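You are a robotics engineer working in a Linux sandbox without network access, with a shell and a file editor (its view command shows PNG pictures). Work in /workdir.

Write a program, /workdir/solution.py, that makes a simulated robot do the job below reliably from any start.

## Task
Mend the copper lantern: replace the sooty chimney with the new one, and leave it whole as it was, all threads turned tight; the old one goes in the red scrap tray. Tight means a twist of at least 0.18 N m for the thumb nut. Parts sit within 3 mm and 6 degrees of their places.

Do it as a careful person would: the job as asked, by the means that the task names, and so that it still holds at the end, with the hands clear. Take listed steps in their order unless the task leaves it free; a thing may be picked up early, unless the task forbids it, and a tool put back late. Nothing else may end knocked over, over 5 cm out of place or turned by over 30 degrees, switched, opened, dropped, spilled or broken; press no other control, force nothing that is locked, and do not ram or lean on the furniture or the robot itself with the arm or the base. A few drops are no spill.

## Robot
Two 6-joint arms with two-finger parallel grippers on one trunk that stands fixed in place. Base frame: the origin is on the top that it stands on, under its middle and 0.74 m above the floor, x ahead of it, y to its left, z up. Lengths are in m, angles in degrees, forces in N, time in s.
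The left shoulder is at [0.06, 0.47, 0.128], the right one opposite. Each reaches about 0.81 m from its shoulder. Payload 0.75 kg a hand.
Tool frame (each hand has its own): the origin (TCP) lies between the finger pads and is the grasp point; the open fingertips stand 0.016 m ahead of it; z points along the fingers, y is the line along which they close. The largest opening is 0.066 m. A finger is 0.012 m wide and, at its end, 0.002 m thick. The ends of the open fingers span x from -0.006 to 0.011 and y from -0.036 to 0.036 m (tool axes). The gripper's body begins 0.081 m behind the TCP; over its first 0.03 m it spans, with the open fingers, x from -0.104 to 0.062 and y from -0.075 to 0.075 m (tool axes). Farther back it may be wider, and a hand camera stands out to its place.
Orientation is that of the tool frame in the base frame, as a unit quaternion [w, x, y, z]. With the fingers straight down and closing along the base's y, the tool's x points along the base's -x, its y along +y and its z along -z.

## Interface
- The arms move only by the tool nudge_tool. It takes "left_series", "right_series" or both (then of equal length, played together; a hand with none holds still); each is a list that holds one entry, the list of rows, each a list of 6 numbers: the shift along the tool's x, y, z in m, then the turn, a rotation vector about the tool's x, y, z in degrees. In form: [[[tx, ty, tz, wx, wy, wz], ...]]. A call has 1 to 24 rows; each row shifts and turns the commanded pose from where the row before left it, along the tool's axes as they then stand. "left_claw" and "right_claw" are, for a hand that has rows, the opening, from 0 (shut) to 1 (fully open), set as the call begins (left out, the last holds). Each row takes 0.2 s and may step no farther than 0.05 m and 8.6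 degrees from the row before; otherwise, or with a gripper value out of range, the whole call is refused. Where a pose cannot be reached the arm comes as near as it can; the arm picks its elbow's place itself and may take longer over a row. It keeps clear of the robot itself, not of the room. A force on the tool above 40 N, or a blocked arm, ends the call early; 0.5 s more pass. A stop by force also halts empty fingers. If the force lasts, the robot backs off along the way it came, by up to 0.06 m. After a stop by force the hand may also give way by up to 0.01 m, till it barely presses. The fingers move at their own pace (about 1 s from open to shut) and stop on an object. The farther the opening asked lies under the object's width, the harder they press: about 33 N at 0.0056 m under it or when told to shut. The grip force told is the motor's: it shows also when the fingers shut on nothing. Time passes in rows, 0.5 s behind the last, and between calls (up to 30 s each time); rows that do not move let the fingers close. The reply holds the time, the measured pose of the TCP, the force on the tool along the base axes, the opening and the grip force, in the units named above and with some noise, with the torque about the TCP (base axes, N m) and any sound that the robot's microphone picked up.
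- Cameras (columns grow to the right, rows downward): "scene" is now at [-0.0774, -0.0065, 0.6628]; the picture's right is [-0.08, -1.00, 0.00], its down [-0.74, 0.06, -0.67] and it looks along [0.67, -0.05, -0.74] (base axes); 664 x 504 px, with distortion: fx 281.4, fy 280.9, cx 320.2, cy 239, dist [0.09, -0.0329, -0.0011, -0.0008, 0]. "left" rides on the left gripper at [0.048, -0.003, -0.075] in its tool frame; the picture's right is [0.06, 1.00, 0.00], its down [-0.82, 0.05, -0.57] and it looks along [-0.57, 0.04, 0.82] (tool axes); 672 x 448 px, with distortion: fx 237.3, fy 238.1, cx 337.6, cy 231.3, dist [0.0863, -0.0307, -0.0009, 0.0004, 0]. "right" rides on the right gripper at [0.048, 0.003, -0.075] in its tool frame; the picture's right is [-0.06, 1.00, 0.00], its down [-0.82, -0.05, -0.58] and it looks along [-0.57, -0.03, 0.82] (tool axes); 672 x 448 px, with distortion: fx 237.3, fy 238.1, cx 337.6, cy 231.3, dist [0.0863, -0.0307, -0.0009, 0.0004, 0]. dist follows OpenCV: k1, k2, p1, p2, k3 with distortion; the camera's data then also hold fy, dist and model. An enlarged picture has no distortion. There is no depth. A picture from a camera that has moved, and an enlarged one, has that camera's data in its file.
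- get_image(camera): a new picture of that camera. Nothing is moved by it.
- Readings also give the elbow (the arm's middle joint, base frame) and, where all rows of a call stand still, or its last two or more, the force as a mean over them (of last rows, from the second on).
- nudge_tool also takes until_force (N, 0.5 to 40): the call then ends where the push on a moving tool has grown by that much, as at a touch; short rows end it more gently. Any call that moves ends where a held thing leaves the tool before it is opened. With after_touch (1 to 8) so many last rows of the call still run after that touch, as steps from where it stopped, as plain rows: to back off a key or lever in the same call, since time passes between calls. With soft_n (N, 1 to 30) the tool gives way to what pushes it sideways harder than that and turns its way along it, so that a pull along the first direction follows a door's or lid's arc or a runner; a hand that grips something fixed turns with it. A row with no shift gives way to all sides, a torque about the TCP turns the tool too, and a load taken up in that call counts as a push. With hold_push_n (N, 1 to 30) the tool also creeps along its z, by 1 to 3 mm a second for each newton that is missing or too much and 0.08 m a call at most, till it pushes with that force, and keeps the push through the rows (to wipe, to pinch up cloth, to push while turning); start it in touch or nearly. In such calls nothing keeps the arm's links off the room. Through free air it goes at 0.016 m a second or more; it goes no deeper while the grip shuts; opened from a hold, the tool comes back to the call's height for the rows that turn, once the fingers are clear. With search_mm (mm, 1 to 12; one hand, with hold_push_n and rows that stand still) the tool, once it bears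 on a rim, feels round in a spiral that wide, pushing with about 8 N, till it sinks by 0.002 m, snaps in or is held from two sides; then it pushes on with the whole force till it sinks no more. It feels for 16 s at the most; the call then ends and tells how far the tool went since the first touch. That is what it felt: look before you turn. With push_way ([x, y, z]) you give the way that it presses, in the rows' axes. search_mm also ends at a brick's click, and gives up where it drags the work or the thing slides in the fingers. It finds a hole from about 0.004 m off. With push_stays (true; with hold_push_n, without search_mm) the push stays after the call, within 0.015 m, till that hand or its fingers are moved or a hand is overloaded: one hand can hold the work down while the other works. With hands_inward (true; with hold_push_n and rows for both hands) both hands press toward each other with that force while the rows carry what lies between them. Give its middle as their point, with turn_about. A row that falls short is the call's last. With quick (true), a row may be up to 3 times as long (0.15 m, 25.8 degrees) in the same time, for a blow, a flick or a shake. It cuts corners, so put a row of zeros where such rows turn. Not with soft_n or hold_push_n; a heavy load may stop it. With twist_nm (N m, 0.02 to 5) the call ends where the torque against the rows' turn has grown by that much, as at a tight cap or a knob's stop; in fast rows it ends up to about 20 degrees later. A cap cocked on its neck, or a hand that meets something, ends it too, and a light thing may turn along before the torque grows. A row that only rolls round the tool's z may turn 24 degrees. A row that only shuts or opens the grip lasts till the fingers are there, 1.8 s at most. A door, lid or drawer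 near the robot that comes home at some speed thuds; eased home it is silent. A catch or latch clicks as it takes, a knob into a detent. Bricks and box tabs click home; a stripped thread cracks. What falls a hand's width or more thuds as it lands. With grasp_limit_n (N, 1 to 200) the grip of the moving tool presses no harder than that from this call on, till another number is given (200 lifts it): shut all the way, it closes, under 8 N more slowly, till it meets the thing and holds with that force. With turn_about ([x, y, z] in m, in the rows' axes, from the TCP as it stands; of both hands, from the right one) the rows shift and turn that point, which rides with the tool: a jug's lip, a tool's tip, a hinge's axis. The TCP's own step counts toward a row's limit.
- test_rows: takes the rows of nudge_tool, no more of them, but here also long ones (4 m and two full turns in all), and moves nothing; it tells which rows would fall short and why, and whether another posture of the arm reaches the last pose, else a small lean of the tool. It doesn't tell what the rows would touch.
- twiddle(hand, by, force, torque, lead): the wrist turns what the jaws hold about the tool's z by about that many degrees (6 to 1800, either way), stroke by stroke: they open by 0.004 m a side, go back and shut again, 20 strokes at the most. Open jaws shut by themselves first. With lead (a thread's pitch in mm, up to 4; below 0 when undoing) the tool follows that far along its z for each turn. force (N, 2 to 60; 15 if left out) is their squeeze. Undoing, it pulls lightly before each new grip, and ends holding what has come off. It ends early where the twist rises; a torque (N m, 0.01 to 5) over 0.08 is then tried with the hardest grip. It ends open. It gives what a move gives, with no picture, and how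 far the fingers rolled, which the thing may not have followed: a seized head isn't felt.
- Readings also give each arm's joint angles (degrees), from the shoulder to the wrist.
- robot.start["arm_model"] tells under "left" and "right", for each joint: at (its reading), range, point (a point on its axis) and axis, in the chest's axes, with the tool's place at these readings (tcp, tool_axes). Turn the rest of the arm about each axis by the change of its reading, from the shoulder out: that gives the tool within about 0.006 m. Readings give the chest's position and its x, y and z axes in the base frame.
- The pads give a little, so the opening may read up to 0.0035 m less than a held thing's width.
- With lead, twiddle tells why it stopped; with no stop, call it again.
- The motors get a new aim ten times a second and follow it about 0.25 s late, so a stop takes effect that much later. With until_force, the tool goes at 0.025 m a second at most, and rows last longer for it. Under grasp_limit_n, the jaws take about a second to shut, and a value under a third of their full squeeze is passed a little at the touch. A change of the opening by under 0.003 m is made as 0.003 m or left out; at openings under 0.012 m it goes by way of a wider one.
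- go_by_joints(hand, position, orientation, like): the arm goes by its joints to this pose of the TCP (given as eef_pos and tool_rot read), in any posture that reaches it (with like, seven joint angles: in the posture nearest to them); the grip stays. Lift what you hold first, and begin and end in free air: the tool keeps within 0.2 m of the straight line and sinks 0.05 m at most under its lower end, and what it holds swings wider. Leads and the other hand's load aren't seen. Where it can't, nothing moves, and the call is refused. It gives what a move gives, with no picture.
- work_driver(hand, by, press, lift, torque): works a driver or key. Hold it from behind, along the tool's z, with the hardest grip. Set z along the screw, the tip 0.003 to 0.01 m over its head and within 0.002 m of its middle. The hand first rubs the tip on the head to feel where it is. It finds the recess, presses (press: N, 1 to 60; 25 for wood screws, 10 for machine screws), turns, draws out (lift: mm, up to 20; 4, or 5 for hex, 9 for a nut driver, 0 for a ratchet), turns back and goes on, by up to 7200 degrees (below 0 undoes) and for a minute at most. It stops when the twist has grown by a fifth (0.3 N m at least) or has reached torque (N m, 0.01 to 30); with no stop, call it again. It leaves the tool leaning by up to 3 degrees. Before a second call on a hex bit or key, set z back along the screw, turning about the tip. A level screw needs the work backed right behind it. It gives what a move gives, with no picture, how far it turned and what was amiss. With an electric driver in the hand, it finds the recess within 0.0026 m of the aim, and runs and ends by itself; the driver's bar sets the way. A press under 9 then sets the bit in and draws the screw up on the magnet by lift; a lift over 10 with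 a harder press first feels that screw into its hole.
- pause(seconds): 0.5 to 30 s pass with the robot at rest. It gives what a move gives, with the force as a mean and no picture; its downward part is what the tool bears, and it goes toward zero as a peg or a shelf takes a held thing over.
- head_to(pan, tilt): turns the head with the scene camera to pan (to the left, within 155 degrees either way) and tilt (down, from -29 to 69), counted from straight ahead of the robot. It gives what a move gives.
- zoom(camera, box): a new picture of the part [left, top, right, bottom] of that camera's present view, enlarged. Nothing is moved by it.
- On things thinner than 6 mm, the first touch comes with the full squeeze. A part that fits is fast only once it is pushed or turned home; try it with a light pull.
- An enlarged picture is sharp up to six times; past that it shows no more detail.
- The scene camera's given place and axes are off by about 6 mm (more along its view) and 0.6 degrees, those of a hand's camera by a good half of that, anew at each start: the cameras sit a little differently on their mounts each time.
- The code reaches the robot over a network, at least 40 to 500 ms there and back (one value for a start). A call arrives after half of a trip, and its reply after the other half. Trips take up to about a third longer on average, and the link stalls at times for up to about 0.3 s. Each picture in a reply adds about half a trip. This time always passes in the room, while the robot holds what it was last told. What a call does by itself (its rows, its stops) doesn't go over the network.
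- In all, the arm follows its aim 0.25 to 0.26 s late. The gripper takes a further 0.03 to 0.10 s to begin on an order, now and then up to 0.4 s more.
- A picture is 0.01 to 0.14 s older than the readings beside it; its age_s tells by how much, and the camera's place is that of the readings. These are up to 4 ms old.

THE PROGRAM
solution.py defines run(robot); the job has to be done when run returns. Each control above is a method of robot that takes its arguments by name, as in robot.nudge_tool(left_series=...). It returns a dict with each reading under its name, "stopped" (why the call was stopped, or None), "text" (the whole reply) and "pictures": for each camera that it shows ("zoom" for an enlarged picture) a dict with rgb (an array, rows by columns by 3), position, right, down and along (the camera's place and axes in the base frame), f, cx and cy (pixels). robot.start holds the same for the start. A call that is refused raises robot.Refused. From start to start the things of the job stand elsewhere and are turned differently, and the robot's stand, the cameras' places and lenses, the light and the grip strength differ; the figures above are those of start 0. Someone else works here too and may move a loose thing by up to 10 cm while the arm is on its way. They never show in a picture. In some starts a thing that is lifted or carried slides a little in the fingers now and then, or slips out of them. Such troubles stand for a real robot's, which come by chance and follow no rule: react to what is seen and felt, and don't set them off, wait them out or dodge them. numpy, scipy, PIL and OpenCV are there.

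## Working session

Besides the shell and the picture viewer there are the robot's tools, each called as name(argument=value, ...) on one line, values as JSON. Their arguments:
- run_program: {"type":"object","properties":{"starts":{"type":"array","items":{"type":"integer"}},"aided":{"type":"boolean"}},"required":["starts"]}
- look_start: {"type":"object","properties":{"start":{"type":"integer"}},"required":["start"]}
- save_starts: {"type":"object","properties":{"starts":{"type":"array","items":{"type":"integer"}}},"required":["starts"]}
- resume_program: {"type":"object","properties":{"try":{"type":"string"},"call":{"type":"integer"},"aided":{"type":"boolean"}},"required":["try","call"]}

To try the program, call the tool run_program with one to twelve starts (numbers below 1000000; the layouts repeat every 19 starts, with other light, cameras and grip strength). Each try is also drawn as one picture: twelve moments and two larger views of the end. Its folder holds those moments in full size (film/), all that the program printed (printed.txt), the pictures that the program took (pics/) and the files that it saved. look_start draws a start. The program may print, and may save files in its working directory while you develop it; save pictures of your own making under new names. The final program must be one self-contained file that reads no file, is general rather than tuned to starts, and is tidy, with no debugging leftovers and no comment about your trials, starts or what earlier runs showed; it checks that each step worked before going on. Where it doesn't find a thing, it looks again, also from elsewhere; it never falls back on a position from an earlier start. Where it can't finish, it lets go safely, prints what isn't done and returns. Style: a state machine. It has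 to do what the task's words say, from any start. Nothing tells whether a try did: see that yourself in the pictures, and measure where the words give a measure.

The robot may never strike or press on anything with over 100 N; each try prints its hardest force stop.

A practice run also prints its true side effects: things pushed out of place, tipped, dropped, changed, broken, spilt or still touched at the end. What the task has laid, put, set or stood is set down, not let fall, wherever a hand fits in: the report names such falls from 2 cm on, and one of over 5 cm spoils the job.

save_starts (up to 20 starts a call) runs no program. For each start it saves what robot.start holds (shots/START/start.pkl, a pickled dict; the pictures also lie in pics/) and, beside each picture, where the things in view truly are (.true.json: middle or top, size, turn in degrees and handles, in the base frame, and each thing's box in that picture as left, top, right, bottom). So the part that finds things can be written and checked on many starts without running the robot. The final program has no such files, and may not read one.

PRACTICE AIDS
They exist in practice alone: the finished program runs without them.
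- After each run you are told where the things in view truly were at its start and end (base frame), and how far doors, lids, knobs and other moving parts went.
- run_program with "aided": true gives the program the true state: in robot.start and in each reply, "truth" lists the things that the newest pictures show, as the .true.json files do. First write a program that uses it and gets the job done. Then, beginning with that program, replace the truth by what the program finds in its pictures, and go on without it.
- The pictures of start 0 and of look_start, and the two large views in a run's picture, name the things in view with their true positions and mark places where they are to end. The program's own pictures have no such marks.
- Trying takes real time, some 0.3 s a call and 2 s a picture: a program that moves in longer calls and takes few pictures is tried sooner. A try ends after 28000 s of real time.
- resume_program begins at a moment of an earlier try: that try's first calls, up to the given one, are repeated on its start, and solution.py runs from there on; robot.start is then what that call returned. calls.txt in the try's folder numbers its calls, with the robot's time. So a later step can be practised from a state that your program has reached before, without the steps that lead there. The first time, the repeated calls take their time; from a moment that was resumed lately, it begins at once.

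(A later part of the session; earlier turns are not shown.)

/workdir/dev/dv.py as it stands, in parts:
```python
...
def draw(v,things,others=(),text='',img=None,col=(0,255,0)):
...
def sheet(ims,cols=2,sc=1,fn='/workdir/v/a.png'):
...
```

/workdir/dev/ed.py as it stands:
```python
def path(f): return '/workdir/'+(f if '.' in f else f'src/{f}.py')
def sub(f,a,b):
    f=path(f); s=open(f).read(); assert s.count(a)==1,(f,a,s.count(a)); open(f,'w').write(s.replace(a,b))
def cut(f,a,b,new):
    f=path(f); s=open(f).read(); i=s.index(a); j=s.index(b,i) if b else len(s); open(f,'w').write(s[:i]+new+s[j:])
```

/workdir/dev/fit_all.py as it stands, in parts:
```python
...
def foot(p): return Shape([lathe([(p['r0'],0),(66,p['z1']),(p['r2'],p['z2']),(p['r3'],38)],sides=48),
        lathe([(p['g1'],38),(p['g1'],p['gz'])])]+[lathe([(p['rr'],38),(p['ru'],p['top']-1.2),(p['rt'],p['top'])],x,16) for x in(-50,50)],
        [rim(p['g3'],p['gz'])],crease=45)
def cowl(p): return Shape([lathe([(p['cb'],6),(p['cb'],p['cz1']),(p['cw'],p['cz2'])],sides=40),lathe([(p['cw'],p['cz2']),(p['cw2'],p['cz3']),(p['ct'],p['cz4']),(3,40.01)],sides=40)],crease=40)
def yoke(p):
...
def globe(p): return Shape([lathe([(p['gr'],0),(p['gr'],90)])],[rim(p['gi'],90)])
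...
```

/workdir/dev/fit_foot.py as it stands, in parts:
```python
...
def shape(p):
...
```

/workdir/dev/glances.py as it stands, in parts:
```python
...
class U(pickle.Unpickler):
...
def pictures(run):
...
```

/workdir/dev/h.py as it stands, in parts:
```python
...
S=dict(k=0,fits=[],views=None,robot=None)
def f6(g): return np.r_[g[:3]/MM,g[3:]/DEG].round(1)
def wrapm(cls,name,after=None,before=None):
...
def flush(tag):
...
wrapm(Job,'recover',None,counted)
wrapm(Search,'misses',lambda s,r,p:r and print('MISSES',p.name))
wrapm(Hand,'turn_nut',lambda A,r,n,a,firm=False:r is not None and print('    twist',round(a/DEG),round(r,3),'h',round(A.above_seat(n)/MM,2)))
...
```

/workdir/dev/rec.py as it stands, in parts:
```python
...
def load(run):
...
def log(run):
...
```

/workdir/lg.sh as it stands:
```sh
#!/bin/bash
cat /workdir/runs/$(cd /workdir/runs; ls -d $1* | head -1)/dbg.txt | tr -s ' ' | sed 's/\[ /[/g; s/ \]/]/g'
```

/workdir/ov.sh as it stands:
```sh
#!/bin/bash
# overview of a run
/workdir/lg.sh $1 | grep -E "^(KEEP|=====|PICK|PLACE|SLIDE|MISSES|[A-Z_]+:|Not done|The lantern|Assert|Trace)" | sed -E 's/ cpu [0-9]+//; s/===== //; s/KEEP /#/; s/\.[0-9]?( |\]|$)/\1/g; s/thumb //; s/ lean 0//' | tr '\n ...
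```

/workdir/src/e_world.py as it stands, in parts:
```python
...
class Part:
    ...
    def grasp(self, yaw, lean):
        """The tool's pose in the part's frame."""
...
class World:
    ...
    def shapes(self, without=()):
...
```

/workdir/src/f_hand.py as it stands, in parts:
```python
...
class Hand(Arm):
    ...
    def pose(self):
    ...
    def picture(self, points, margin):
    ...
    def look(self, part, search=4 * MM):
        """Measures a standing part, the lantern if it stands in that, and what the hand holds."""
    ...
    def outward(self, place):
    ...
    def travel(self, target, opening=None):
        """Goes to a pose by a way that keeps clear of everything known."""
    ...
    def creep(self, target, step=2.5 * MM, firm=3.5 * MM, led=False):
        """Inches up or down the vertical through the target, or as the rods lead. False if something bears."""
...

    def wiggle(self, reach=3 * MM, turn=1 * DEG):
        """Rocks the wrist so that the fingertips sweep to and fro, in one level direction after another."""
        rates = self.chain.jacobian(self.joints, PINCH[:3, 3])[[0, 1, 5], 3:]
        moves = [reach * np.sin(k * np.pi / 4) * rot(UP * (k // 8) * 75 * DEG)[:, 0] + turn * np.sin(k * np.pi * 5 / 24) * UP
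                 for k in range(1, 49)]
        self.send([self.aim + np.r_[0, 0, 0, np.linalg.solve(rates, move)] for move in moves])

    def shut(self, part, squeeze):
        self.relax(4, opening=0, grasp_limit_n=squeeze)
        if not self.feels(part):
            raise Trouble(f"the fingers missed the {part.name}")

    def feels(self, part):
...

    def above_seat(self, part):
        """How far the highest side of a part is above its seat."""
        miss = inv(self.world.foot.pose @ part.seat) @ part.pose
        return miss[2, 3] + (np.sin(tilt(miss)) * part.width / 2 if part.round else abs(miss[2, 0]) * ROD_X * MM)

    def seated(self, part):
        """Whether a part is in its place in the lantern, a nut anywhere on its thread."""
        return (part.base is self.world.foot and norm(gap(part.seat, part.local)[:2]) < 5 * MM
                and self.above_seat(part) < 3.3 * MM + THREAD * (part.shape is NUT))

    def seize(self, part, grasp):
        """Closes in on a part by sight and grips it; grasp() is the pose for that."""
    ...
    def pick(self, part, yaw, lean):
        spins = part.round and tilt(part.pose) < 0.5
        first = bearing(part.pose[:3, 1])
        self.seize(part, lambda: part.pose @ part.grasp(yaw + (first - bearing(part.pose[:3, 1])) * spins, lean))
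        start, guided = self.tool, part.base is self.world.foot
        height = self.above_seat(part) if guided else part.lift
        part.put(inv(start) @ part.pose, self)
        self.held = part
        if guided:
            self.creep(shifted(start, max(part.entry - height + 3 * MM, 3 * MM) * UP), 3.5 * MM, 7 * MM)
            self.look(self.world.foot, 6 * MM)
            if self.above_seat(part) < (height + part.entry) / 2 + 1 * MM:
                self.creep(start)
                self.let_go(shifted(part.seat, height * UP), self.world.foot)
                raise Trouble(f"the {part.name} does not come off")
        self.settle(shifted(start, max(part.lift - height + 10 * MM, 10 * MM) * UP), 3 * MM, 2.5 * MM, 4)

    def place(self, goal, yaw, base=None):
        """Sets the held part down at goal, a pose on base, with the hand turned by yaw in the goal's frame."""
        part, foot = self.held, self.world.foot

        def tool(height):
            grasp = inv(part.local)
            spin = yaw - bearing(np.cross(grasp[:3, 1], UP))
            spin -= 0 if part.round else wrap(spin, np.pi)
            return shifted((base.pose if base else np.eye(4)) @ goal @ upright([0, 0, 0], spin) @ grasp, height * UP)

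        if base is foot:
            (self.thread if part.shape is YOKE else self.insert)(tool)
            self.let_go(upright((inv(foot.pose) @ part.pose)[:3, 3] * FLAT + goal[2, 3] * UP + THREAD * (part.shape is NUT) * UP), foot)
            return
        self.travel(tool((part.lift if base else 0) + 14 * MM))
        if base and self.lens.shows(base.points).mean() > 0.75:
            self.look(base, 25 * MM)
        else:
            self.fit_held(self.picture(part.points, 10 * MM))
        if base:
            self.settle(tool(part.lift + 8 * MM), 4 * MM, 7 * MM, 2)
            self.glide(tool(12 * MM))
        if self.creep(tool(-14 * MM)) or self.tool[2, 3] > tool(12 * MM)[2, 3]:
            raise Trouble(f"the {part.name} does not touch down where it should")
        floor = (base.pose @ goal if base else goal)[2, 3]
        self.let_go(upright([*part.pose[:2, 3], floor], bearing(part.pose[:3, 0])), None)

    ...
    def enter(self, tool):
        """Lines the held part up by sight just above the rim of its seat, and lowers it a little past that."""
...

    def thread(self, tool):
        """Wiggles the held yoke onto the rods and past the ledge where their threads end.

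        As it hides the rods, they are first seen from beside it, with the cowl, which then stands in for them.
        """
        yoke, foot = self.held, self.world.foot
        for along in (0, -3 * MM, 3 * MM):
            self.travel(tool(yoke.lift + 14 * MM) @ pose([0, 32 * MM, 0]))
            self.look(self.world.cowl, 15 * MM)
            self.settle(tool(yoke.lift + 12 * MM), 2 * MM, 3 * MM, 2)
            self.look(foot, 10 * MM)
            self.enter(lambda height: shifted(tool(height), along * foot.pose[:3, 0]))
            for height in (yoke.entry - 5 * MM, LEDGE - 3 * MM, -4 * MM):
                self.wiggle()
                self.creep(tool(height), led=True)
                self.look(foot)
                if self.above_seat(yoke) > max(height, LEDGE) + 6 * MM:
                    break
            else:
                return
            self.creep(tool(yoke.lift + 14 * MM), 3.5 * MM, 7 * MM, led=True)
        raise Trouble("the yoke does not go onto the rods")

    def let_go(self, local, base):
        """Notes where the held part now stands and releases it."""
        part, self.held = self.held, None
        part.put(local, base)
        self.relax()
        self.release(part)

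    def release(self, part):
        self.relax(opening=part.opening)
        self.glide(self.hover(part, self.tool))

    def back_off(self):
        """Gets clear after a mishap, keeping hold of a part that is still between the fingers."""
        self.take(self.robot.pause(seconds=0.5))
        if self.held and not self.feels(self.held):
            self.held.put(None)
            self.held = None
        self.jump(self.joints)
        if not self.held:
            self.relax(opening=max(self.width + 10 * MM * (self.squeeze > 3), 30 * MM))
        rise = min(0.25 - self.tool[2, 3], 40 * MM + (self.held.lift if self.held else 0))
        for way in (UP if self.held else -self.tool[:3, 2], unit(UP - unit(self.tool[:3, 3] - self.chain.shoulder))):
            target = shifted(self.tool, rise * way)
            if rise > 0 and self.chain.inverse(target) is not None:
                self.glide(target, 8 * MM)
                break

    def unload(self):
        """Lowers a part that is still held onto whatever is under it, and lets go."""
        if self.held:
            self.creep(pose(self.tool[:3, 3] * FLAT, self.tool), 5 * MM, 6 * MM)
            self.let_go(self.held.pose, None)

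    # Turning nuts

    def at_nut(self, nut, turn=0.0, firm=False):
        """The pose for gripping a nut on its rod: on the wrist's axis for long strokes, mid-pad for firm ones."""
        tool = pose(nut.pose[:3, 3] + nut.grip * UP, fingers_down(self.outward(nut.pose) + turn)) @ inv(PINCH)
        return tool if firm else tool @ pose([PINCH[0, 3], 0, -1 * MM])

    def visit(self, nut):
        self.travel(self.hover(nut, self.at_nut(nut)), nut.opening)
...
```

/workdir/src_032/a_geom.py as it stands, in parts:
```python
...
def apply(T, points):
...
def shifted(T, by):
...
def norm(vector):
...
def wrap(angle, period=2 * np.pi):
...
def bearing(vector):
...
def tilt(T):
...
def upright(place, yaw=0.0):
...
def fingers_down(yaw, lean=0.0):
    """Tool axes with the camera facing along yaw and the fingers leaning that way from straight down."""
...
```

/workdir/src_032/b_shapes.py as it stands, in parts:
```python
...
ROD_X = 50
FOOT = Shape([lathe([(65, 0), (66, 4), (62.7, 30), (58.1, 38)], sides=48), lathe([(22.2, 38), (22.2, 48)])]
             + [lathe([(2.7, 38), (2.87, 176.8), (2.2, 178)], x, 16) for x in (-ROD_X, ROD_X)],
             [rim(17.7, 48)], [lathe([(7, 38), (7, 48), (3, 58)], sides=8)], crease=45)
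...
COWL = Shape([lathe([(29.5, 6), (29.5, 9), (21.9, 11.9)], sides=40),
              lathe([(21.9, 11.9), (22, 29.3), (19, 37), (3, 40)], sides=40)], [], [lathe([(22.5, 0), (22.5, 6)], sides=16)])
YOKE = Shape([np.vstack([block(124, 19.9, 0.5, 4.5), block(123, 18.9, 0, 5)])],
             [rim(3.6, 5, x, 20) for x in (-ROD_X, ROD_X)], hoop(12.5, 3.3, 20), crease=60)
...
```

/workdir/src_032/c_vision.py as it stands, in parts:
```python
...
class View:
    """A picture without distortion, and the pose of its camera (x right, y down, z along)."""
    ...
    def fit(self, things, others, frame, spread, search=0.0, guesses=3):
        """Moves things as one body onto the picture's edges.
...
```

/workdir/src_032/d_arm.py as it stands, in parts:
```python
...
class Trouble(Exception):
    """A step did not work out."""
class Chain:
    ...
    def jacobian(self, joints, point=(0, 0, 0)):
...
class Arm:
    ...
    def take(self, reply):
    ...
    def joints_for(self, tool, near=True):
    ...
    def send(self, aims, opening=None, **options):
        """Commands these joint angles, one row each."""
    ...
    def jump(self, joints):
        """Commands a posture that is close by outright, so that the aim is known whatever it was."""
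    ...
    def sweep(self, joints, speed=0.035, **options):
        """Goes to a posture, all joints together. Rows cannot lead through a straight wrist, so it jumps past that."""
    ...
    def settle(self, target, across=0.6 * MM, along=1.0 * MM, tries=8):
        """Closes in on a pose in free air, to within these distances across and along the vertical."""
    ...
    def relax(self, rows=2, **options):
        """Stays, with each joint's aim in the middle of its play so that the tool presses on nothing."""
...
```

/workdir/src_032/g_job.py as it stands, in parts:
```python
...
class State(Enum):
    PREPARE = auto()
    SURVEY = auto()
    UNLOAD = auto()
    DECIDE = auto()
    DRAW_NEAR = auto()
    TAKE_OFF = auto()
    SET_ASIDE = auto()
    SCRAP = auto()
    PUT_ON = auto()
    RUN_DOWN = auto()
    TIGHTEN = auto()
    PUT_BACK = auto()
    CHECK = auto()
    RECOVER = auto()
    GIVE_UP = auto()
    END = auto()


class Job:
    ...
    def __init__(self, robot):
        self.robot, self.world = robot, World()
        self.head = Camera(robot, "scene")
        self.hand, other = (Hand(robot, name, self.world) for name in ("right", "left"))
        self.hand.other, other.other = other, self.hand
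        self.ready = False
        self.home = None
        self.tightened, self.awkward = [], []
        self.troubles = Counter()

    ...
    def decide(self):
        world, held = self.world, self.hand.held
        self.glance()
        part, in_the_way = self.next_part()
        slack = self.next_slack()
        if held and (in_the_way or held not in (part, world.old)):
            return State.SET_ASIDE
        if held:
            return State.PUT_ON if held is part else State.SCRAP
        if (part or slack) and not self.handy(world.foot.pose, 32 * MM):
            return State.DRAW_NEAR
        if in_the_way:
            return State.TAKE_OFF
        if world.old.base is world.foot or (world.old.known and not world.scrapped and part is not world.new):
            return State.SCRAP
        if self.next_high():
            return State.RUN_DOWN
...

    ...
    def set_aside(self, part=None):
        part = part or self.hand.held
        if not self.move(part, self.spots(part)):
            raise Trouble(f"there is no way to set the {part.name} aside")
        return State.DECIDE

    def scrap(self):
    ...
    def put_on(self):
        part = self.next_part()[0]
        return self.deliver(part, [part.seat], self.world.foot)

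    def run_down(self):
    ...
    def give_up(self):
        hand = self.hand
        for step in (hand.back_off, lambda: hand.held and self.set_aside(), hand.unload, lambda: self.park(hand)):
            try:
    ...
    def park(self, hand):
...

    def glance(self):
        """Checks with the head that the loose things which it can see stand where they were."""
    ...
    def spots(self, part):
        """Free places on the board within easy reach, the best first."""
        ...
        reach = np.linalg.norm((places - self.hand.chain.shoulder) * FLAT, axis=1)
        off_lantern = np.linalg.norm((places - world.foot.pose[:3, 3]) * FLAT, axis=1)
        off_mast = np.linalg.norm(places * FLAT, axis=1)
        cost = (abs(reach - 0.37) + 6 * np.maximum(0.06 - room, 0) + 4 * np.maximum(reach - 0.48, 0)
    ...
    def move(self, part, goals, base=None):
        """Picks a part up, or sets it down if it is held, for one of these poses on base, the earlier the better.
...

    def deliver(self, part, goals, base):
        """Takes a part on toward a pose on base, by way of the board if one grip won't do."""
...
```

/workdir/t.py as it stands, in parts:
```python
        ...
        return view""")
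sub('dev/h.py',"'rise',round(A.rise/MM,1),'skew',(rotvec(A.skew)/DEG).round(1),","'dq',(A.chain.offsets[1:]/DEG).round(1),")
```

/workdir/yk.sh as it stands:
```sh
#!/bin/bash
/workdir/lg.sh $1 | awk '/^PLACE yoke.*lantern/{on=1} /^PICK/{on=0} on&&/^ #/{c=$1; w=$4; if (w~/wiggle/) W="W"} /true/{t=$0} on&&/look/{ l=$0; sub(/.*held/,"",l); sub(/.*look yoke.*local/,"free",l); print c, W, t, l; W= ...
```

```bash
cd /workdir && python - <<'E'
import sys; sys.path[:0]=['/workdir/dev']
import rec,numpy as np
from collections import defaultdict
L=rec.log('034')
T=defaultdict(list)
for n,(name,kw,d) in enumerate(L[1:]): T[name+str(kw.get('camera',''))+('24' if name=='nudge_tool' and len(kw['right_series'][0])==24 else '')].append(d['real'])
for k,v in T.items(): print(k,len(v),round(sum(v)),round(np.mean(v),2))
for n,(name,kw,d) in enumerate(L):
    if name=='zoom' and kw['camera']=='right':
        t=d['truth']; t=t['things'] if isinstance(t,dict) else t; t={x['name']:x for x in t}
        if 'brass yoke' in t and 'lantern foot' in t and .187<t['brass yoke']['centre'][2]<.222: print(f"#{n+508} z{t['brass yoke']['centre'][2]*1000:.0f} {t['brass yoke']['yaw']:.0f}/{t['lantern foot']['yaw']:.0f}",end='; ')
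E
./lg.sh 034 | sed -n '/^ #687/,/^ #705/p' | grep -vE "fit|true" | cut -c1-150; ./lg.sh 034 | grep -E "look (cowl|lantern)" | awk '{printf "%s %s; ", substr($2,1,1), $6}'
```

```text
nudge_tool 223 460 2.06
zoomright 53 47 0.89
nudge_tool24 32 388 12.12
zoomscene 8 7 0.82
#512 z216 44/44; #514 z215 43/44; #516 z210 44/44; #529 z200 43/44; #535 z194 43/44; #540 z189 43/44; #544 z189 43/44; #552 z189 43/44; #554 z189 43/44; #571 z210 44/44; #574 z215 44/44; #576 z215 43/44; #578 z209 44/44; #590 z199 43/43; #597 z194 43/43; #602 z190 44/43; #606 z189 44/43; #613 z189 44/43; #616 z189 44/43; #626 z209 43/43; #629 z220 43/43; #631 z217 43/43; #633 z208 43/43; #646 z200 43/43; #653 z194 43/43; #657 z189 43/43; #661 z189 43/43; #669 z189 43/43; #671 z189 43/43; #682 z209 42/43; #685 z220 42/43; #687 z217 41/43; #690 z209 41/43; #705 z201 40/43; #715 z220 41/43; #717 z216 42/43; #719 z208 42/43; #727 z207 41/43; #736 z218 42/43; #738 z218 42/43; #741 z208 42/43; #755 z200 42/43; #762 z194 42/43; #767 z192 43/43; #771 z190 42/43; #777 z190 42/43; #780 z190 42/43; #788 z205 43/43; #792 z221 42/43; #794 z216 41/43; #799 z207 41/43; #812 z201 40/43; #819 z196 41/43; c 43.2; l 43.2; l 43.2; l 43.2; l 43.2; l 43.2; l 42.9; c 43.3; l 43.3; l 43.3; l 43.3; l 43.3; l 43.3; l 42.7; c 42.6; l 42.6; l 42.6; l 42.6; l 42.6; l 42.6; l 41.8; c 40.5; l 40.5; l 40.5; l 40.6; c 41.3; l 41.3; l 41.3; l 41.3; c 41.8; l 41.7; l 41.7; l 41.7; l 41.7; l 41.8; l 41.8; c 40.7; l 40.8; l 40.8; l 40.8; l 40.7; 
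```

```bash
cd /workdir && ./lg.sh 034 | grep -B5 -E "look cowl" | grep fit | sed -n '1,12p' | cut -c1-100; K=$(./lg.sh 034 | grep -B2 -E "look cowl" | grep fit | awk '{printf "runs/034_start29/o%03d.jpg\n",$2}' | sed -n '1p;4p'); python mont.py 2 1.4 0 $K
```

```text
 fit 0 187 0.93 [-0.6 -0.3 -0.6 -0.2 -0.1 -0.1]
 fit 0 230 0.86 [0.1 -0.3 -0.6 -0.1 0.1 0.5]
 fit 0 113 0.88 [0.3 -0.4 -0.5 0.3 0.2 -0.9]
 fit 0 104 0.86 [-0.2 0.5 0.1 -0.2 -0.5 -0.5]
 fit 10 188 0.93 [-0.2 -0.2 0.1 6.3 -7.4 0.1]
 fit 10 226 0.85 [2.2 0.9 -2.1 0.2 0.2 0.8]
 fit 10 123 0.87 [0. 0.1 0.6 -0. 0.1 -0.4]
 fit 10 92 0.86 [-0.2 -0.1 -0.1 -0.1 -0.5 -0.5]
 fit 20 187 0.93 [-0.3 -0.3 -0.1 6.3 -7.3 -0.]
 fit 20 213 0.85 [1.5 0.8 -1. 0.1 0.2 0.8]
 fit 20 108 0.87 [0.2 -0.1 -0. 0.1 0.2 -0.8]
 fit 20 94 0.86 [-0.5 0.3 0.3 -0.2 -0.3 0.8]
```

View /workdir/v/a.png

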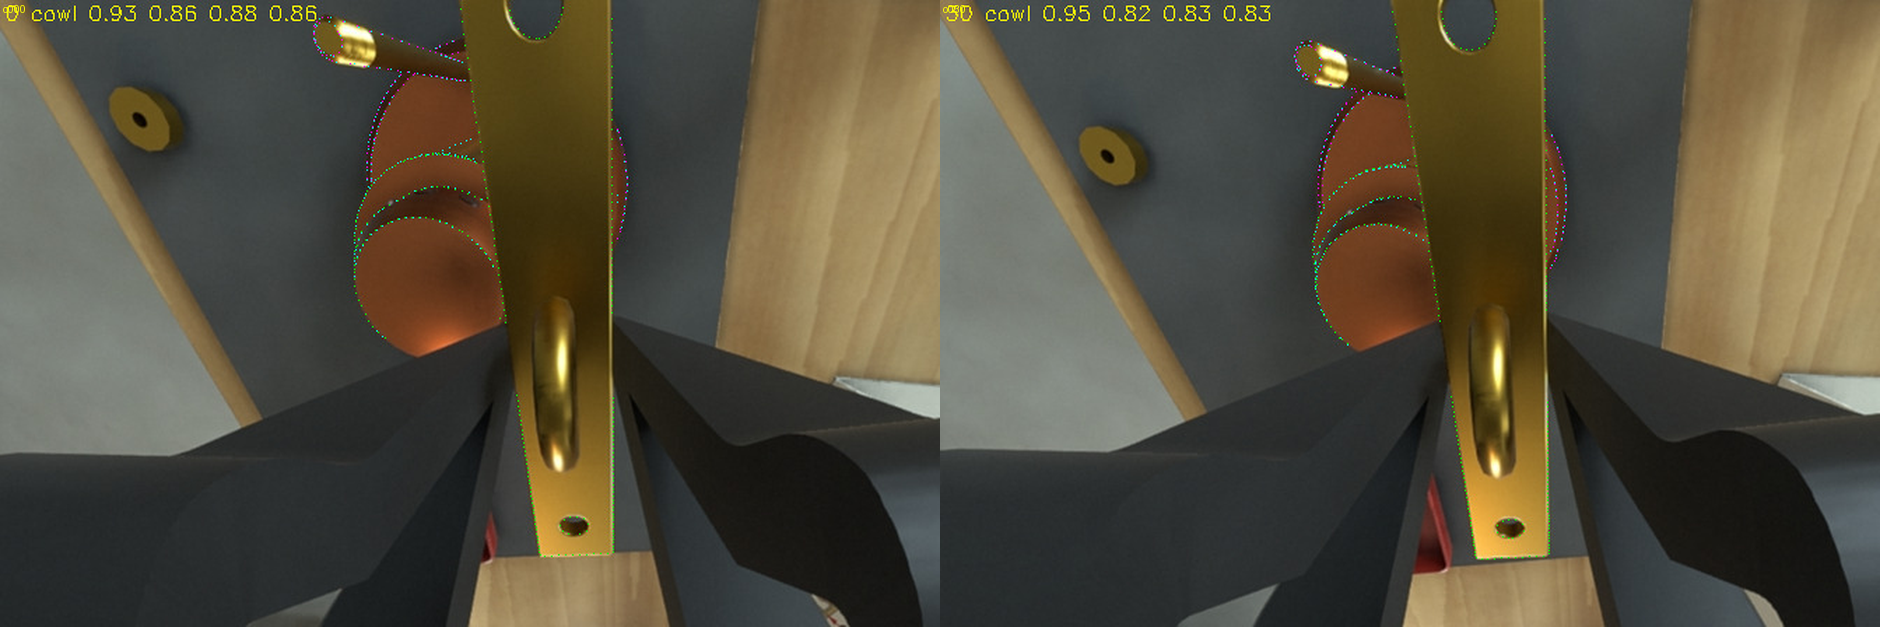

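```bash
cd /workdir && cat > /tmp/g3.py <<'E'
import sys; sys.path[:0]=['/workdir/dev']
from glances import *
from dv import sheet,draw
ims=[]
for run in sys.argv[1:]:
  run=glob.glob(f'/workdir/runs/{run}*')[0]
  L,P=pictures(run); n0=int(open(run+'/printed.txt').read().split('/')[1].split()[0])
  for n in sorted(int(os.path.basename(f)[:-3]) for f in glob.glob(run+'/*.st')):
    J=U(open(f'{run}/{n}.st','rb')).load(); W=J.world; foot,yoke=W.foot,W.yoke
    kw,p,t,f=P[n-n0+1]; p['rgb']=np.array(Image.open(f).convert('RGB')); v=View(p); v.pose=shifted(v.pose,J.head.error)
    t={x['name']:x for x in (t['things'] if isinstance(t,dict) else t)}['brass yoke']
    seat=foot.pose@yoke.seat
    M,sh=v.fit([(FOOT,foot.pose),(YOKE,seat),(COWL,W.cowl.pose)],[],seat,[8*MM,8*MM,0,0,0,3*DEG],8*MM)
    out=[]
    for h,a in ((0,0),(5,0),(0,5.7),(0,-5.7),(2.5,2.9),(2.5,-2.9)):
        Y=M@seat@pose([0,0,h*MM],rot([0,a*DEG,0]))
        M2,s2=v.fit([(FOOT,M@foot.pose),(YOKE,Y)],[(COWL,M@W.cowl.pose),(GLOBE,M@W.globe.pose)],M@seat,[3*MM,3*MM,0,0.6*DEG,0.6*DEG,2*DEG],3*MM,1)
        out.append(round(s2,3))
    print(n,t['centre'][2],t['tilt'],round(sh,2),out)
    ims.append(draw(v,[(FOOT,M@foot.pose),(YOKE,M@seat),(COWL,M@W.cowl.pose)],text=f"{t['centre'][2]} t{t['tilt']}"))
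sheet(ims[-4:],2)
E
python /tmp/g3.py 034
```

```text
547 0.189 0 0.64 [0.653, 0.779, 0.608, 0.684, 0.611, 0.795]
608 0.189 0 0.66 [0.705, 0.765, 0.615, 0.697, 0.644, 0.775]
664 0.189 0 0.65 [0.681, 0.772, 0.615, 0.677, 0.617, 0.778]
772 0.19 4 0.64 [0.599, 0.559, 0.595, 0.718, 0.581, 0.636]
```

View /workdir/v/a.png

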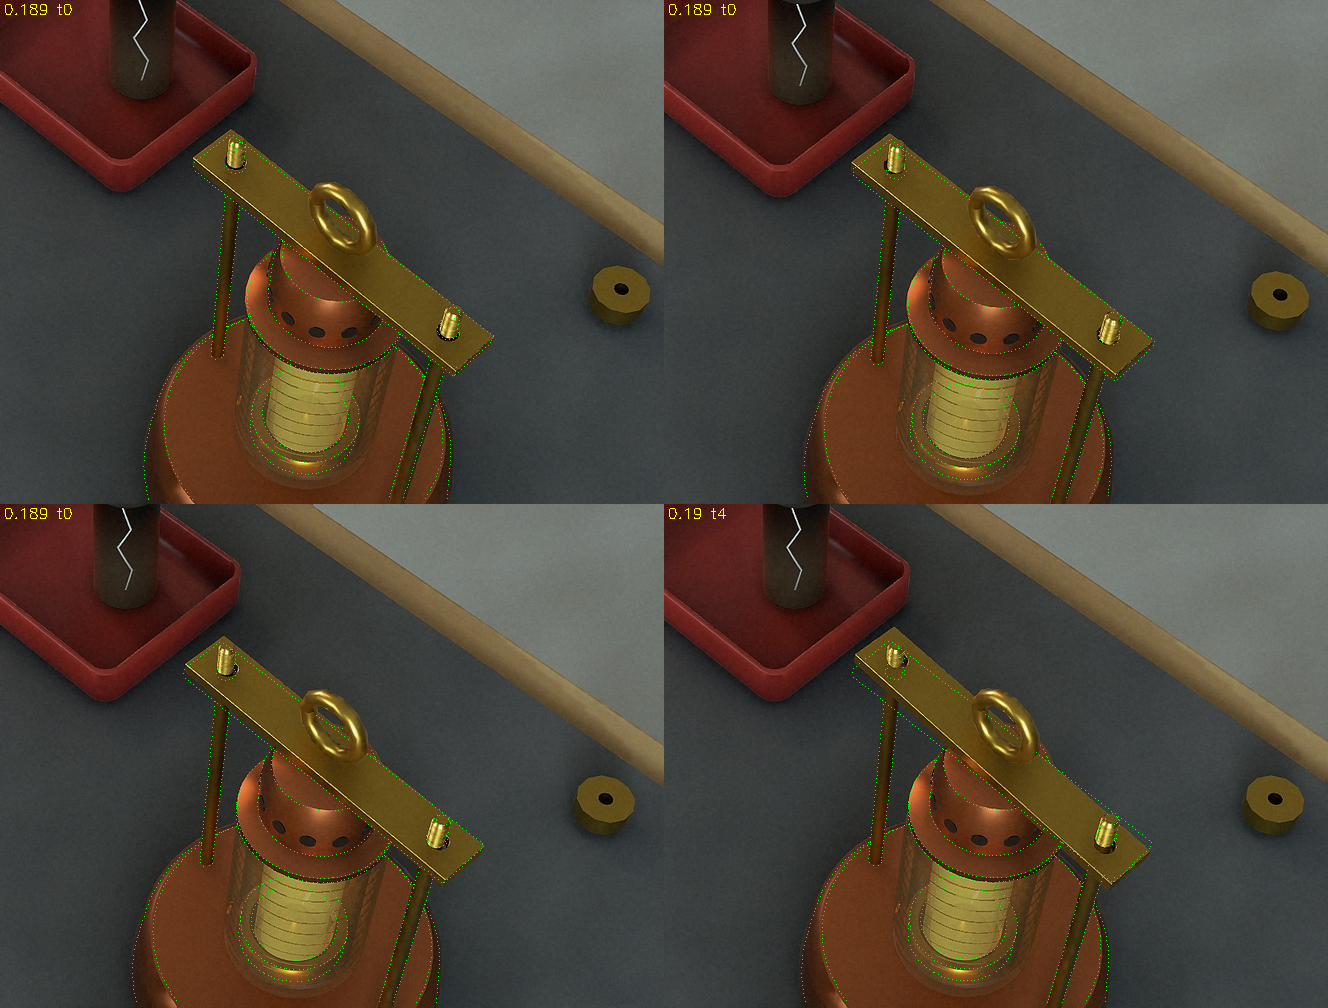

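```bash
cd /workdir && cat > /tmp/g3.py <<'E'
import sys; sys.path[:0]=['/workdir/dev']
from glances import *
from dv import sheet,draw
ims=[]
for run in sys.argv[1:]:
  run=glob.glob(f'/workdir/runs/{run}*')[0]
  L,P=pictures(run); n0=int(open(run+'/printed.txt').read().split('/')[1].split()[0])
  for n in sorted(int(os.path.basename(f)[:-3]) for f in glob.glob(run+'/*.st')):
   for k in (1,2):
    J=U(open(f'{run}/{n}.st','rb')).load(); W=J.world; foot,yoke=W.foot,W.yoke
    kw,p,t,f=P[n-n0+k]; p['rgb']=np.array(Image.open(f).convert('RGB')); v=View(p); v.pose=shifted(v.pose,J.head.error)
    t={x['name']:x for x in (t['things'] if isinstance(t,dict) else t)}['brass yoke']
    seat=foot.pose@yoke.seat; out=[]
    for G in ([foot],[foot,W.cowl]):
        M,sh=v.fit([(p.shape,p.pose) for p in G],W.shapes(G),seat,[8*MM,8*MM,8*MM,1*DEG,1*DEG,2*DEG],8*MM)
        fits=[]
        for h,a in ((0,0),(5,0),(0,4),(0,-4)):
            Y=M@seat@pose([0,0,h*MM],rot([0,a*DEG,0]))
            M2,s2=v.fit([(YOKE,Y)],[(FOOT,M@foot.pose)],Y,[.5*MM,.3*MM,3*MM,1*DEG,3*DEG,.3*DEG],3*MM,1)
            fits.append((s2,M2@Y))
        s2,Y=max(fits,key=lambda f:f[0]); g=gap(np.eye(4),inv(M@seat)@Y)
        out+=[round(sh,2),round(s2,2),np.r_[g[:3]/MM,g[3:]/DEG].round(1)]
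    print(n,k,t['centre'][2],t['tilt'],*out)
    if k==2: ims.append(draw(v,[(FOOT,M@foot.pose),(YOKE,Y),(COWL,M@W.cowl.pose)],text=f"{t['centre'][2]} t{t['tilt']}"))
sheet(ims[-2:],2)
E
python /tmp/g3.py 034
```

```text
547 1 0.189 0 0.9 0.97 [ 0.1  0.2 -1.4 -0.9 -0.5  0. ] 0.85 0.97 [ 0.1 -0.   0.2 -0.3  0.1 -0.1]
547 2 0.189 0 0.92 0.95 [ 0.4  0.1 -1.9 -0.9 -0.5 -0. ] 0.87 0.95 [ 0.2 -0.   0.  -0.3  0.1 -0.1]
608 1 0.189 0 0.9 0.97 [ 0.6  0.3 -0.9 -0.8 -0.1  0.3] 0.87 0.97 [ 0.7  0.2  0.8 -0.3  0.5  0.2]
608 2 0.189 0 0.92 0.96 [ 0.7  0.3 -1.  -0.7  0.1  0.2] 0.89 0.97 [ 0.8  0.2  0.7 -0.3  0.7  0.1]
664 1 0.189 0 0.88 0.96 [-0.5 -0.2  1.3 -0.1  0.4 -0.2] 0.85 0.97 [ 0.2 -0.  -0.1 -0.7 -0.  -0.3]
664 2 0.189 0 0.92 0.96 [-0.6 -0.1 -0.9 -0.6 -0.1 -0.1] 0.86 0.97 [ 0.2 -0.  -0.2 -0.6  0.3 -0.1]
772 1 0.19 4 0.89 0.97 [-0.3 -0.1  0.4 -0.3 -4.  -0.2] 0.84 0.97 [ 0.4 -0.   0.3 -0.5 -4.  -0.3]
772 2 0.19 4 0.91 0.96 [-0.2 -0.1  0.3 -0.2 -3.9 -0.2] 0.88 0.96 [ 0.4  0.   0.3 -0.4 -3.8 -0.3]
```

```bash
cd /workdir && ./lg.sh 034 | grep -E "^ #" | tail -22 | sed 's/ r thread\// /' | cut -c1-135
```

```text
 #798 1331.9 r enter/settle 2 [268.9 -80.4 206.5] lag [0.2 1.1 0.1 -0.1 -0.5 -0.2] F [1.7 3.1 3.7] Tz 0.04 w 19.4
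 #800 1333.9 r enter/settle 2 [270. -79.4 208.4] lag [0.1 1.1 1.1 0.1 -0.2 -0.1] F [-4.8 -6.7 -3.5] Tz 0.0 w 19.4
 #801 1335.1 r enter/settle 2 [270. -78.8 205.4] lag [-0.5 1.1 0.3 -0.1 -0.8 -0.1] F [2.2 2.3 4.] Tz 0.0 w 19.5
 #802 1336.2 r enter/settle 2 [268.3 -79.3 208.6] lag [-0.4 2.2 1.6 -0.1 -0.8 -0.] F [1.2 3.1 -3.5] Tz 0.01 w 19.4
 #803 1337.4 r enter/settle 2 [269.4 -79.2 208.7] lag [0.4 1. 1.2 -0.2 -0.4 0.] F [-3.9 -7.4 -4.5] Tz -0.07 w 19.4
 #804 1338.6 r enter/settle 2 [270.1 -79.8 207.2] lag [0.2 0.9 0.3 -0.1 -0.5 -0.2] F [0.3 1.8 2.2] Tz 0.05 w 19.4
 #805 1339.7 r enter/creep 2 [269.6 -79.8 205.] lag [-0.6 1.2 0.1 -0. -0.2 -0.4] F [-0.9 -3.4 -0.7] Tz 0.07 w 19.4
 #806 1340.9 r enter/creep 2 [269.1 -78.9 204.] lag [-0.5 2.2 0.2 -0. -0.4 -0.] F [4.9 6.2 2.5] Tz 0.03 w 19.4
 #807 1342.1 r enter/creep 2 [269.2 -78.8 204.] lag [0.3 2.2 -0. -0. -0.2 -0.2] F [4.2 8. 2.] Tz -0.01 w 19.4
 #808 1343.2 r enter/creep 2 [269.2 -79.2 203.8] lag [0.3 2. 0.3 -0.1 -0.5 -0.5] F [4.5 8.2 3.] Tz 0.06 w 19.4
 #809 1344.4 r enter/creep 2 [269.3 -79.4 202.3] lag [0.2 0.9 0.3 -0.1 -0.5 -0.5] F [-1. -1.4 1.1] Tz 0.01 w 19.4
 #811 1355.5 r <lambda>/wiggle 48 [270.7 -80.9 199.9] lag [-0.2 1.1 0.5 0.2 -0.3 0.2] F [-2.3 -3.5 -2.2] Tz -0.04 w 19.4
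 #814 1367.6 r <lambda>/wiggle 48 [270.8 -80.9 198.4] lag [-0. 1.2 0.7 -0. -0.6 -0.] F [-0.8 -1.5 -0.5] Tz -0.08 w 19.4
 #815 1368.8 creep 2 [271. -80.5 198.2] lag [0.1 0.6 1.4 0.1 -0.9 -0.3] F [-4.6 -5.8 -2.6] Tz -0.06 w 19.4
 #816 1370.0 creep 2 [271.4 -80. 197.1] lag [-0.6 0.8 1. -0.1 -0.4 -0.3] F [-2.6 -6.5 -1.5] Tz 0.02 w 19.4
 #817 1371.2 creep 2 [270.4 -79. 195.8] lag [-0.3 0.8 1. -0.2 -0.4 -0.3] F [-4.1 -7.2 -0.5] Tz -0.01 w 19.4
 #818 1372.3 creep 2 [270.4 -78.9 195.6] lag [0.2 0.6 0.1 -0.2 -0.4 -0.6] F [2.9 3.6 9.9] Tz 0.07 w 19.4
 #820 1374.3 creep 2 [271.2 -77.7 195.5] lag [0.4 1. 1.8 -0.4 -1.6 0.] F [-5.1 -4.4 -9.5] Tz -0.17 w 19.4
 #821 1375.5 creep 2 [271.4 -76.9 195.7] lag [0.3 1.2 1.8 -0.2 -1.2 -0.6] F [-6.2 -7.9 -10.5] Tz 0.0 w 19.4
 #822 1376.6 creep 2 [271.6 -76.6 195.9] lag [0.3 1.7 1.4 -0.2 -0.5 -0.4] F [-8.5 -10.9 -11.5] Tz 0.04 w 19.4
 #823 1377.8 creep 2 [271.9 -77. 196.9] lag [0.3 2.5 2.3 -0.4 -1.1 -0.4] F [-6.2 -11.3 -21.4] Tz -0.02 w 19.4
 #824 1381.7 r travel/sweep 5 [271.9 -79.5 280.4] lag [0. 0. 0. 0. 0. 0.] F [-3.9 -4.7 -3.2] Tz -0.02 w 0.0 stopped in row 5 (right han
```

```bash
cd /workdir && cat > /tmp/e.py <<'E'
import sys; sys.path[:0]=['/workdir/dev']
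from ed import *
cut('f_hand','    def wiggle(','    def shut(','''    def wiggle(self, reach=3 * MM):
        """Rocks the wrist so that the fingertips sweep to and fro, in one level direction after another, and twist."""
        rates = self.chain.jacobian(self.joints, PINCH[:3, 3])[[0, 1, 5], 3:]
        moves = [reach * (np.sin(k * np.pi / 4) * rot(UP * (k // 8) * 75 * DEG)[:, 0] + 7 * np.sin(k * np.pi * 5 / 24) * UP)
                 for k in range(1, 49)]
        self.send([self.aim + np.r_[0, 0, 0, np.linalg.solve(rates, move)] for move in moves])

''')
cut('f_hand','    def above_seat(','    def seated(','''    def above_seat(self, part, side=1):
        """How far the highest side of a part (with side -1, its lowest) is above its seat."""
        miss = inv(self.world.foot.pose @ part.seat) @ part.pose
        return miss[2, 3] + side * (np.sin(tilt(miss)) * part.width / 2 if part.round else abs(miss[2, 0]) * ROD_X * MM)

''')
cut('f_hand','        start, guided = self.tool, part.base is self.world.foot','    def place(','''        in_lantern = part.base is self.world.foot
        part.put(inv(self.tool) @ part.pose, self)
        self.held = part
        if in_lantern:
            self.draw_off()
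        else:
            self.settle(shifted(self.tool, 10 * MM * UP), 3 * MM, 2.5 * MM, 4)

    def draw_off(self):
        """Lifts the held part clear of the lantern; if it is stuck, lets go of it where it was."""
        part, foot = self.held, self.world.foot
        start, local, height = self.tool, inv(foot.pose) @ part.pose, self.above_seat(part, -1)
        free = shifted(start, (max(part.entry - height, 0) + 3 * MM) * UP)
        if not self.creep(free, 3.5 * MM, 7 * MM, led=part.shape is YOKE) and part.shape is YOKE:
            self.wiggle()
            self.creep(free, 3.5 * MM, 7 * MM, led=True)
        self.look(foot, 6 * MM)
        if self.above_seat(part, 0) < min(height + part.entry, 2 * part.entry - 4 * MM) / 2 + 1 * MM:
            self.creep(start, led=True)
            self.let_go(local, foot)
            raise Trouble(f"the {part.name} does not come off")
        self.settle(shifted(start, (max(part.lift - height, 0) + 10 * MM) * UP), 3 * MM, 2.5 * MM, 4)

''')
cut('f_hand','    def thread(self, tool):','    def let_go(','''    def thread(self, tool):
        """Wiggles the held yoke onto the rods and past the ledge where their threads end.

        As it hides the rods, it is first held crosswise to see how they stand to the cowl, which then stands in for them.
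        """
        yoke, foot = self.held, self.world.foot
        above = tool(yoke.lift + 14 * MM)
        self.travel(above @ upright([0, 0, 0], np.copysign(90 * DEG, -self.joints_for(above, near=False)[5])))
        self.look(self.world.cowl, 15 * MM)
        self.sweep(self.joints_for(tool(yoke.lift + 12 * MM)))
        self.look(foot, 10 * MM)
        self.enter(tool)
        for reach in (3 * MM, 5 * MM):
            self.wiggle(reach)
            self.lower(tool(yoke.entry - 5 * MM))
            self.look(foot)
            if self.above_seat(yoke) < yoke.entry - 1.5 * MM:
                break
        else:
            self.draw_off()
            raise Trouble("the yoke does not go onto the rods")
        for height in (LEDGE - 3 * MM, -2 * MM):
            self.lower(tool(height))
            self.wiggle()

    def lower(self, target):
        if target[2, 3] < self.tool[2, 3]:
            self.creep(target, led=True)

    def shake_down(self, yoke):
        """Grips the yoke toward its higher end and wiggles that past the ledge."""
        foot = self.world.foot
        spot = pose(apply(yoke.local, [np.clip(yoke.local[2, 0] / (3 * DEG), -1, 1) * 28 * MM, 0, 0]))
        yaw = np.pi * (abs(wrap(bearing(foot.pose[:3, 0]) - self.outward(foot.pose))) > 90 * DEG)
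        self.seize(yoke, lambda: foot.pose @ spot @ yoke.grasp(yaw, 0))
        self.lower(shifted(self.tool, -3 * MM * UP))
        self.wiggle()
        self.relax()
        self.release(yoke)

''')
sub('f_hand','''        self.take(self.robot.pause(seconds=0.5))
        if self.held and not self.feels(self.held):
            self.held.put(None)
            self.held = None
        self.jump(self.joints)
''','''        self.jump(self.joints - USUAL_SAG)
        if self.held and not self.feels(self.held):
            self.held.put(None)
            self.held = None
''')
sub('g_job','''    RUN_DOWN = auto()
''','''    SEAT_YOKE = auto()
    RUN_DOWN = auto()
''')
sub('g_job','''        self.ready = False
''','''        self.ready, self.yoke_gauged = False, True
''')
sub('g_job','''        if (part or slack) and not self.handy''','''        if world.yoke.base is world.foot and not self.yoke_gauged:
            return State.SEAT_YOKE
        if (part or slack) and not self.handy''')
sub('g_job','''        return self.deliver(part, [part.seat], self.world.foot)
''','''        if part is self.world.yoke:
            self.yoke_gauged = False
        return self.deliver(part, [part.seat], self.world.foot)

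    def seat_yoke(self):
        """Makes sure that the yoke lies on the cowl, and does not hang on the ledge of a rod."""
        hand, yoke = self.hand, self.world.yoke
        self.gauge_yoke()
        for _ in range(4):
            if not hand.seated(yoke) and hand.above_seat(yoke) < 2 * LEDGE:
                hand.shake_down(yoke)
                self.gauge_yoke()
        self.yoke_gauged = True
        return State.DECIDE
''')
sub('g_job','''    def glance(self):''','''    def gauge_yoke(self):
        """Measures with the head, which sees them from the side, how high and how level the yoke sits on the rods."""
        world, foot, yoke = self.world, self.world.foot, self.world.yoke
        self.park(self.hand)
        view = self.head.picture(foot.points, 15 * MM)
        motion, share = view.fit([(FOOT, foot.pose), (COWL, world.cowl.pose)], world.shapes(without=[foot, world.cowl]),
                                 yoke.pose, [8 * MM] * 3 + [1 * DEG, 1 * DEG, 2 * DEG], 12 * MM)
        lantern, fits = motion @ foot.pose, []
        for height, slope in ((0, 0), (5, 0), (16, 0), (0, 5), (0, -5), (10, 7), (10, -7)):
            guess = lantern @ yoke.seat @ pose(height * MM * UP, rot([0, slope * DEG, 0]))
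            shift, found = view.fit([(YOKE, guess)], [(FOOT, lantern)], guess,
                                    [0.5 * MM, 0.3 * MM, 3 * MM, 1 * DEG, 3 * DEG, 0.3 * DEG], 3 * MM, 1)
            fits.append((found, inv(lantern) @ shift @ guess))
        found, local = max(fits, key=lambda fit: fit[0])
        if min(share, found) < SEEN:
            yoke.doubted = share > SEEN
            raise Trouble("the yoke is not to be seen on the rods")
        yoke.put(yoke.seat if local[2, 3] + abs(local[2, 0]) * ROD_X * MM < yoke.seat[2, 3] + 2.5 * MM else local, foot)

    def glance(self):''')
sub('dev/h.py',"wrapm(Search,'misses'","wrapm(Job,'gauge_yoke',lambda J,r:(flush('gauge'),print('GAUGE',f6(gap(J.world.yoke.seat,J.world.yoke.local)),[(x['centre'][2],x['tilt']) for x in (lambda t:t['things'] if isinstance(t,dict) else t or [])(S['robot'].last.get('truth')) if 'yoke' in x['name']])))\nwrapm(Hand,'shake_down',None,lambda *a:print('SHAKE'))\nwrapm(Search,'misses'")
E
python /tmp/e.py; sed -i 's/|MISSES|/|MISSES|GAUGE|SHAKE|/' ov.sh; sed -i 's/\/^RESULT\/{print $0}/\/^RESULT|^GAUGE|^SHAKE|^[A-Z_]*: \/{print $0}/' yk.sh; grep -n "seated" src/*.py | cut -c1-170
```

```text
src/f_hand.py:71:        if self.seated(part):
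src/f_hand.py:263:    def seated(self, part):
src/g_job.py:185:            if not hand.seated(yoke) and hand.above_seat(yoke) < 2 * LEDGE:
src/g_job.py:239:            if not self.hand.seated(part):
src/g_job.py:246:        high = [nut for nut in self.world.nuts if self.hand.seated(nut) and self.hand.above_seat(nut) > 2.2 * MM]
src/g_job.py:252:        return max(slack, key=lambda nut: self.hand.seated(nut) and nut.local[2, 3]) if len(self.tightened) < 3 else None
src/g_job.py:260:        left = [f"the {p.name} is not in its place" for p in [world.new] + world.parts[4:] if not self.hand.seated(p)]
```

```bash
cd /workdir && cat > /tmp/e.py <<'E'
import sys; sys.path[:0]=['/workdir/dev']
from ed import *
sub('g_job','''        yoke.put(yoke.seat if local[2, 3] + abs(local[2, 0]) * ROD_X * MM < yoke.seat[2, 3] + 2.5 * MM else local, foot)
''','''        yoke.put(local, foot)
        if self.hand.seated(yoke):
            yoke.put(yoke.seat, foot)
''')
sub('f_hand','''        return (part.base is self.world.foot and norm(gap(part.seat, part.local)[:2]) < 5 * MM
                and self.above_seat(part) < 3.3 * MM + THREAD * (part.shape is NUT))
''','''        limit = {YOKE: LEDGE / 2, NUT: THREAD + 3.3 * MM}.get(part.shape, 3.3 * MM)
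        return part.base is self.world.foot and norm(gap(part.seat, part.local)[:2]) < 5 * MM and self.above_seat(part) < limit
''')
cut('f_hand','    def unload(self):','    # Turning nuts','''    def unload(self, spot):
        """Lowers the held part onto a free spot, however it sits in the fingers, and lets go."""
        tool = pose(spot[:3, 3], fingers_down(self.outward(spot))) @ inv(PINCH)
        depth = spot[2, 3] - apply(tool @ self.held.local, self.held.shape.points)[:, 2].min()
        self.travel(shifted(tool, (depth + 20 * MM) * UP))
        self.creep(tool)
        self.let_go(None, None)

''')
sub('g_job','''        if not self.move(part, self.spots(part)):
            raise Trouble(f"there is no way to set the {part.name} aside")
''','''        if not self.move(part, self.spots(part)):
            self.empty_hand()
            raise Trouble(f"there is no good way to set the {part.name} aside")
''')
sub('g_job','hand.held and self.set_aside(), hand.unload, lambda','hand.held and self.set_aside(), self.empty_hand, lambda')
sub('g_job','''        off_lantern = np.linalg.norm((places - world.foot.pose[:3, 3]) * FLAT, axis=1)
''','''        off_lantern = np.linalg.norm((places - world.foot.pose[:3, 3]) * FLAT, axis=1) if world.foot.known else np.inf
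''')
sub('g_job','''    def deliver(self''','''    def empty_hand(self):
        if self.hand.held:
            for spot in self.spots(self.hand.held)[:1]:
                self.hand.unload(spot)

    def deliver(self''')
E
python /tmp/e.py; cat dev/mk.py; cat dev/mock.py | cut -c1-200 | head -90
```

```text
import sys; sys.path[:0]=['/workdir/dev']
from mock import *
import io
for k in ([int(x) for x in sys.argv[1:]] or LAY):
    J=job(k); so=sys.stdout; sys.stdout=b=io.StringIO(); t=time.time(); e=''
    try: J.run()
    except Exception: e=traceback.format_exc()[-700:]
    sys.stdout=so; L=b.getvalue().split('\n')
    if len(sys.argv)>1: print('\n'.join(l for l in L if l and l[0] not in ' ='))
    print(k,'calls',J.robot.n,'moves',sum(l.startswith('PICK') for l in L),'leans',[l.split()[-1] for l in L if l.startswith('PICK') and not l.endswith(' 0')],'cpu',round(time.time()-t),e,*[l for l in L if l.startswith(('Trouble','Not'))])
"""Kinematic mock: no pictures; the world model is taken as true. Tests planning and control flow."""
import sys,pickle,time; sys.path[:0]=['/workdir/src','/workdir/dev']
import h
from h import *
LAY={0:((.29,-.035),(.417,.212,143),(.379,.052)),1:((.255,-.071),(.481,.014,45),(.392,.112)),3:((.255,-.071),(.416,.033,23),(.232,.058)),4:((.325,0),(.552,.085,45),(.4,.071)),
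5:((.255,-.071),(.392,.013,57),(.332,.092)),6:((.255,-.071),(.481,.014,45),(.39,.066)),7:((.255,-.071),(.406,-.004,59),(.311,.081)),8:((.29,-.035),(.413,.151,127),(.18,-.062)),9:((.255,-.071),(.359,.1
10:((.255,-.071),(.481,.014,45),(.416,.104)),11:((.255,-.071),(.481,.014,45),(.348,.106)),12:((.325,0),(.552,.085,45),(.418,.097)),13:((.255,-.071),(.417,.011,114),(.266,.103)),15:((.255,-.071),(.481,
17:((.255,-.071),(.42,.028,148),(.281,.088)),18:((.255,-.071),(.481,.014,45),(.322,.027))}
class Mock:
    class Refused(Exception): pass
    def __init__(s): s.start=pickle.load(open('/workdir/shots/7/start.pkl','rb')); s.n=0
    def __getattr__(s,n): return lambda **k:dict(s.start,stopped=None,text='')
def send(A,aims,opening=None,**o):
    for a,b in zip([A.aim]+list(aims),aims): assert abs(a-b).max()<30*DEG,(a/DEG,b/DEG)
    if min(abs(a[4]) for a in aims)<6*DEG: print('STRAIGHT',(aims[-1]/DEG).round())
    P=[A.motors.forward(j) for j in [A.aim]+list(aims)]
    for a,b in zip(P,P[1:]):
        d=inv(a)@b; r=rotvec(d)/DEG
        assert norm(d[:3,3])<.05 and (norm(r)<8.6 or (norm(r[:2])<.05 and abs(r[2])<24)),(d[:3,3],r)
    A.aim=aims[-1]; e=A.aim+USUAL_SAG-A.joints; j=A.joints+np.sign(e)*np.maximum(abs(e)-np.radians([.3,.55,.3,.1,.1,.3]),0); r=A.chain.forward(j); W=A.world; A.robot.n+=1
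    if A.held:
        p=A.held; T=r@p.local; z=.01
        if p is not W.foot and norm((inv(W.foot.pose@p.seat)@T)[:2,3])<.004: z=.01+p.seat[2,3]+(THREAD if p.shape is NUT else 0)
        if apply(T,p.shape.points)[:,2].min()<z-.001 and r[2,3]<A.read[2,3]: j,r=A.joints,A.read
    A.joints,A.read=j,r; A.torque=np.zeros(3)
    if opening: A.width=opening
def jump(A,j):
    if norm(j-A.joints)>1e-6: print('JUMP',(A.joints/DEG).round(),(j/DEG).round())
    A.aim=j; A.sag=USUAL_SAG.copy(); A.joints=j+USUAL_SAG*.5; A.read=A.chain.forward(A.joints)
def shut(A,p,f): A.width=p.width
tn=Hand.turn_nut
def turn_nut(A,nut,a,firm=False):
    tn(A,nut,a,firm); A.torque[2]=.5*(A.above_seat(nut)<1e-5); return A.torque[2]
Arm.send=send; Hand.shut=shut; Hand.turn_nut=turn_nut; Arm.jump=jump; Hand.calibrate=Hand.look=Hand.fit_held=Hand.picture=lambda *a,**k:1
Hand.fit_part=lambda A,v,p,*a:(p.pose,1)
import g_job
def job(k):
    f,t,n=LAY[k]; F=upright([*f,.01],45*DEG); g_job.find_board=lambda v:F@pose([0,-.04,0]); J=Job(Mock()); W=J.world
    T={W.foot:F,W.tray:upright([*t[:2],.01],t[2]*DEG),W.new:upright([*n,.01])}
    class Se:
        def __init__(s,*a): pass
        def misses(s,p): T.update({q:q.pose for q in W.parts if q.known}); return False
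        def find(s,p,*a): p.put(T[p]); return True
    sv=J.survey
    def survey(): T.update({q:q.pose for q in W.parts if q.known}); return sv()
    J.survey=survey
    g_job.Search=Se; return J
```

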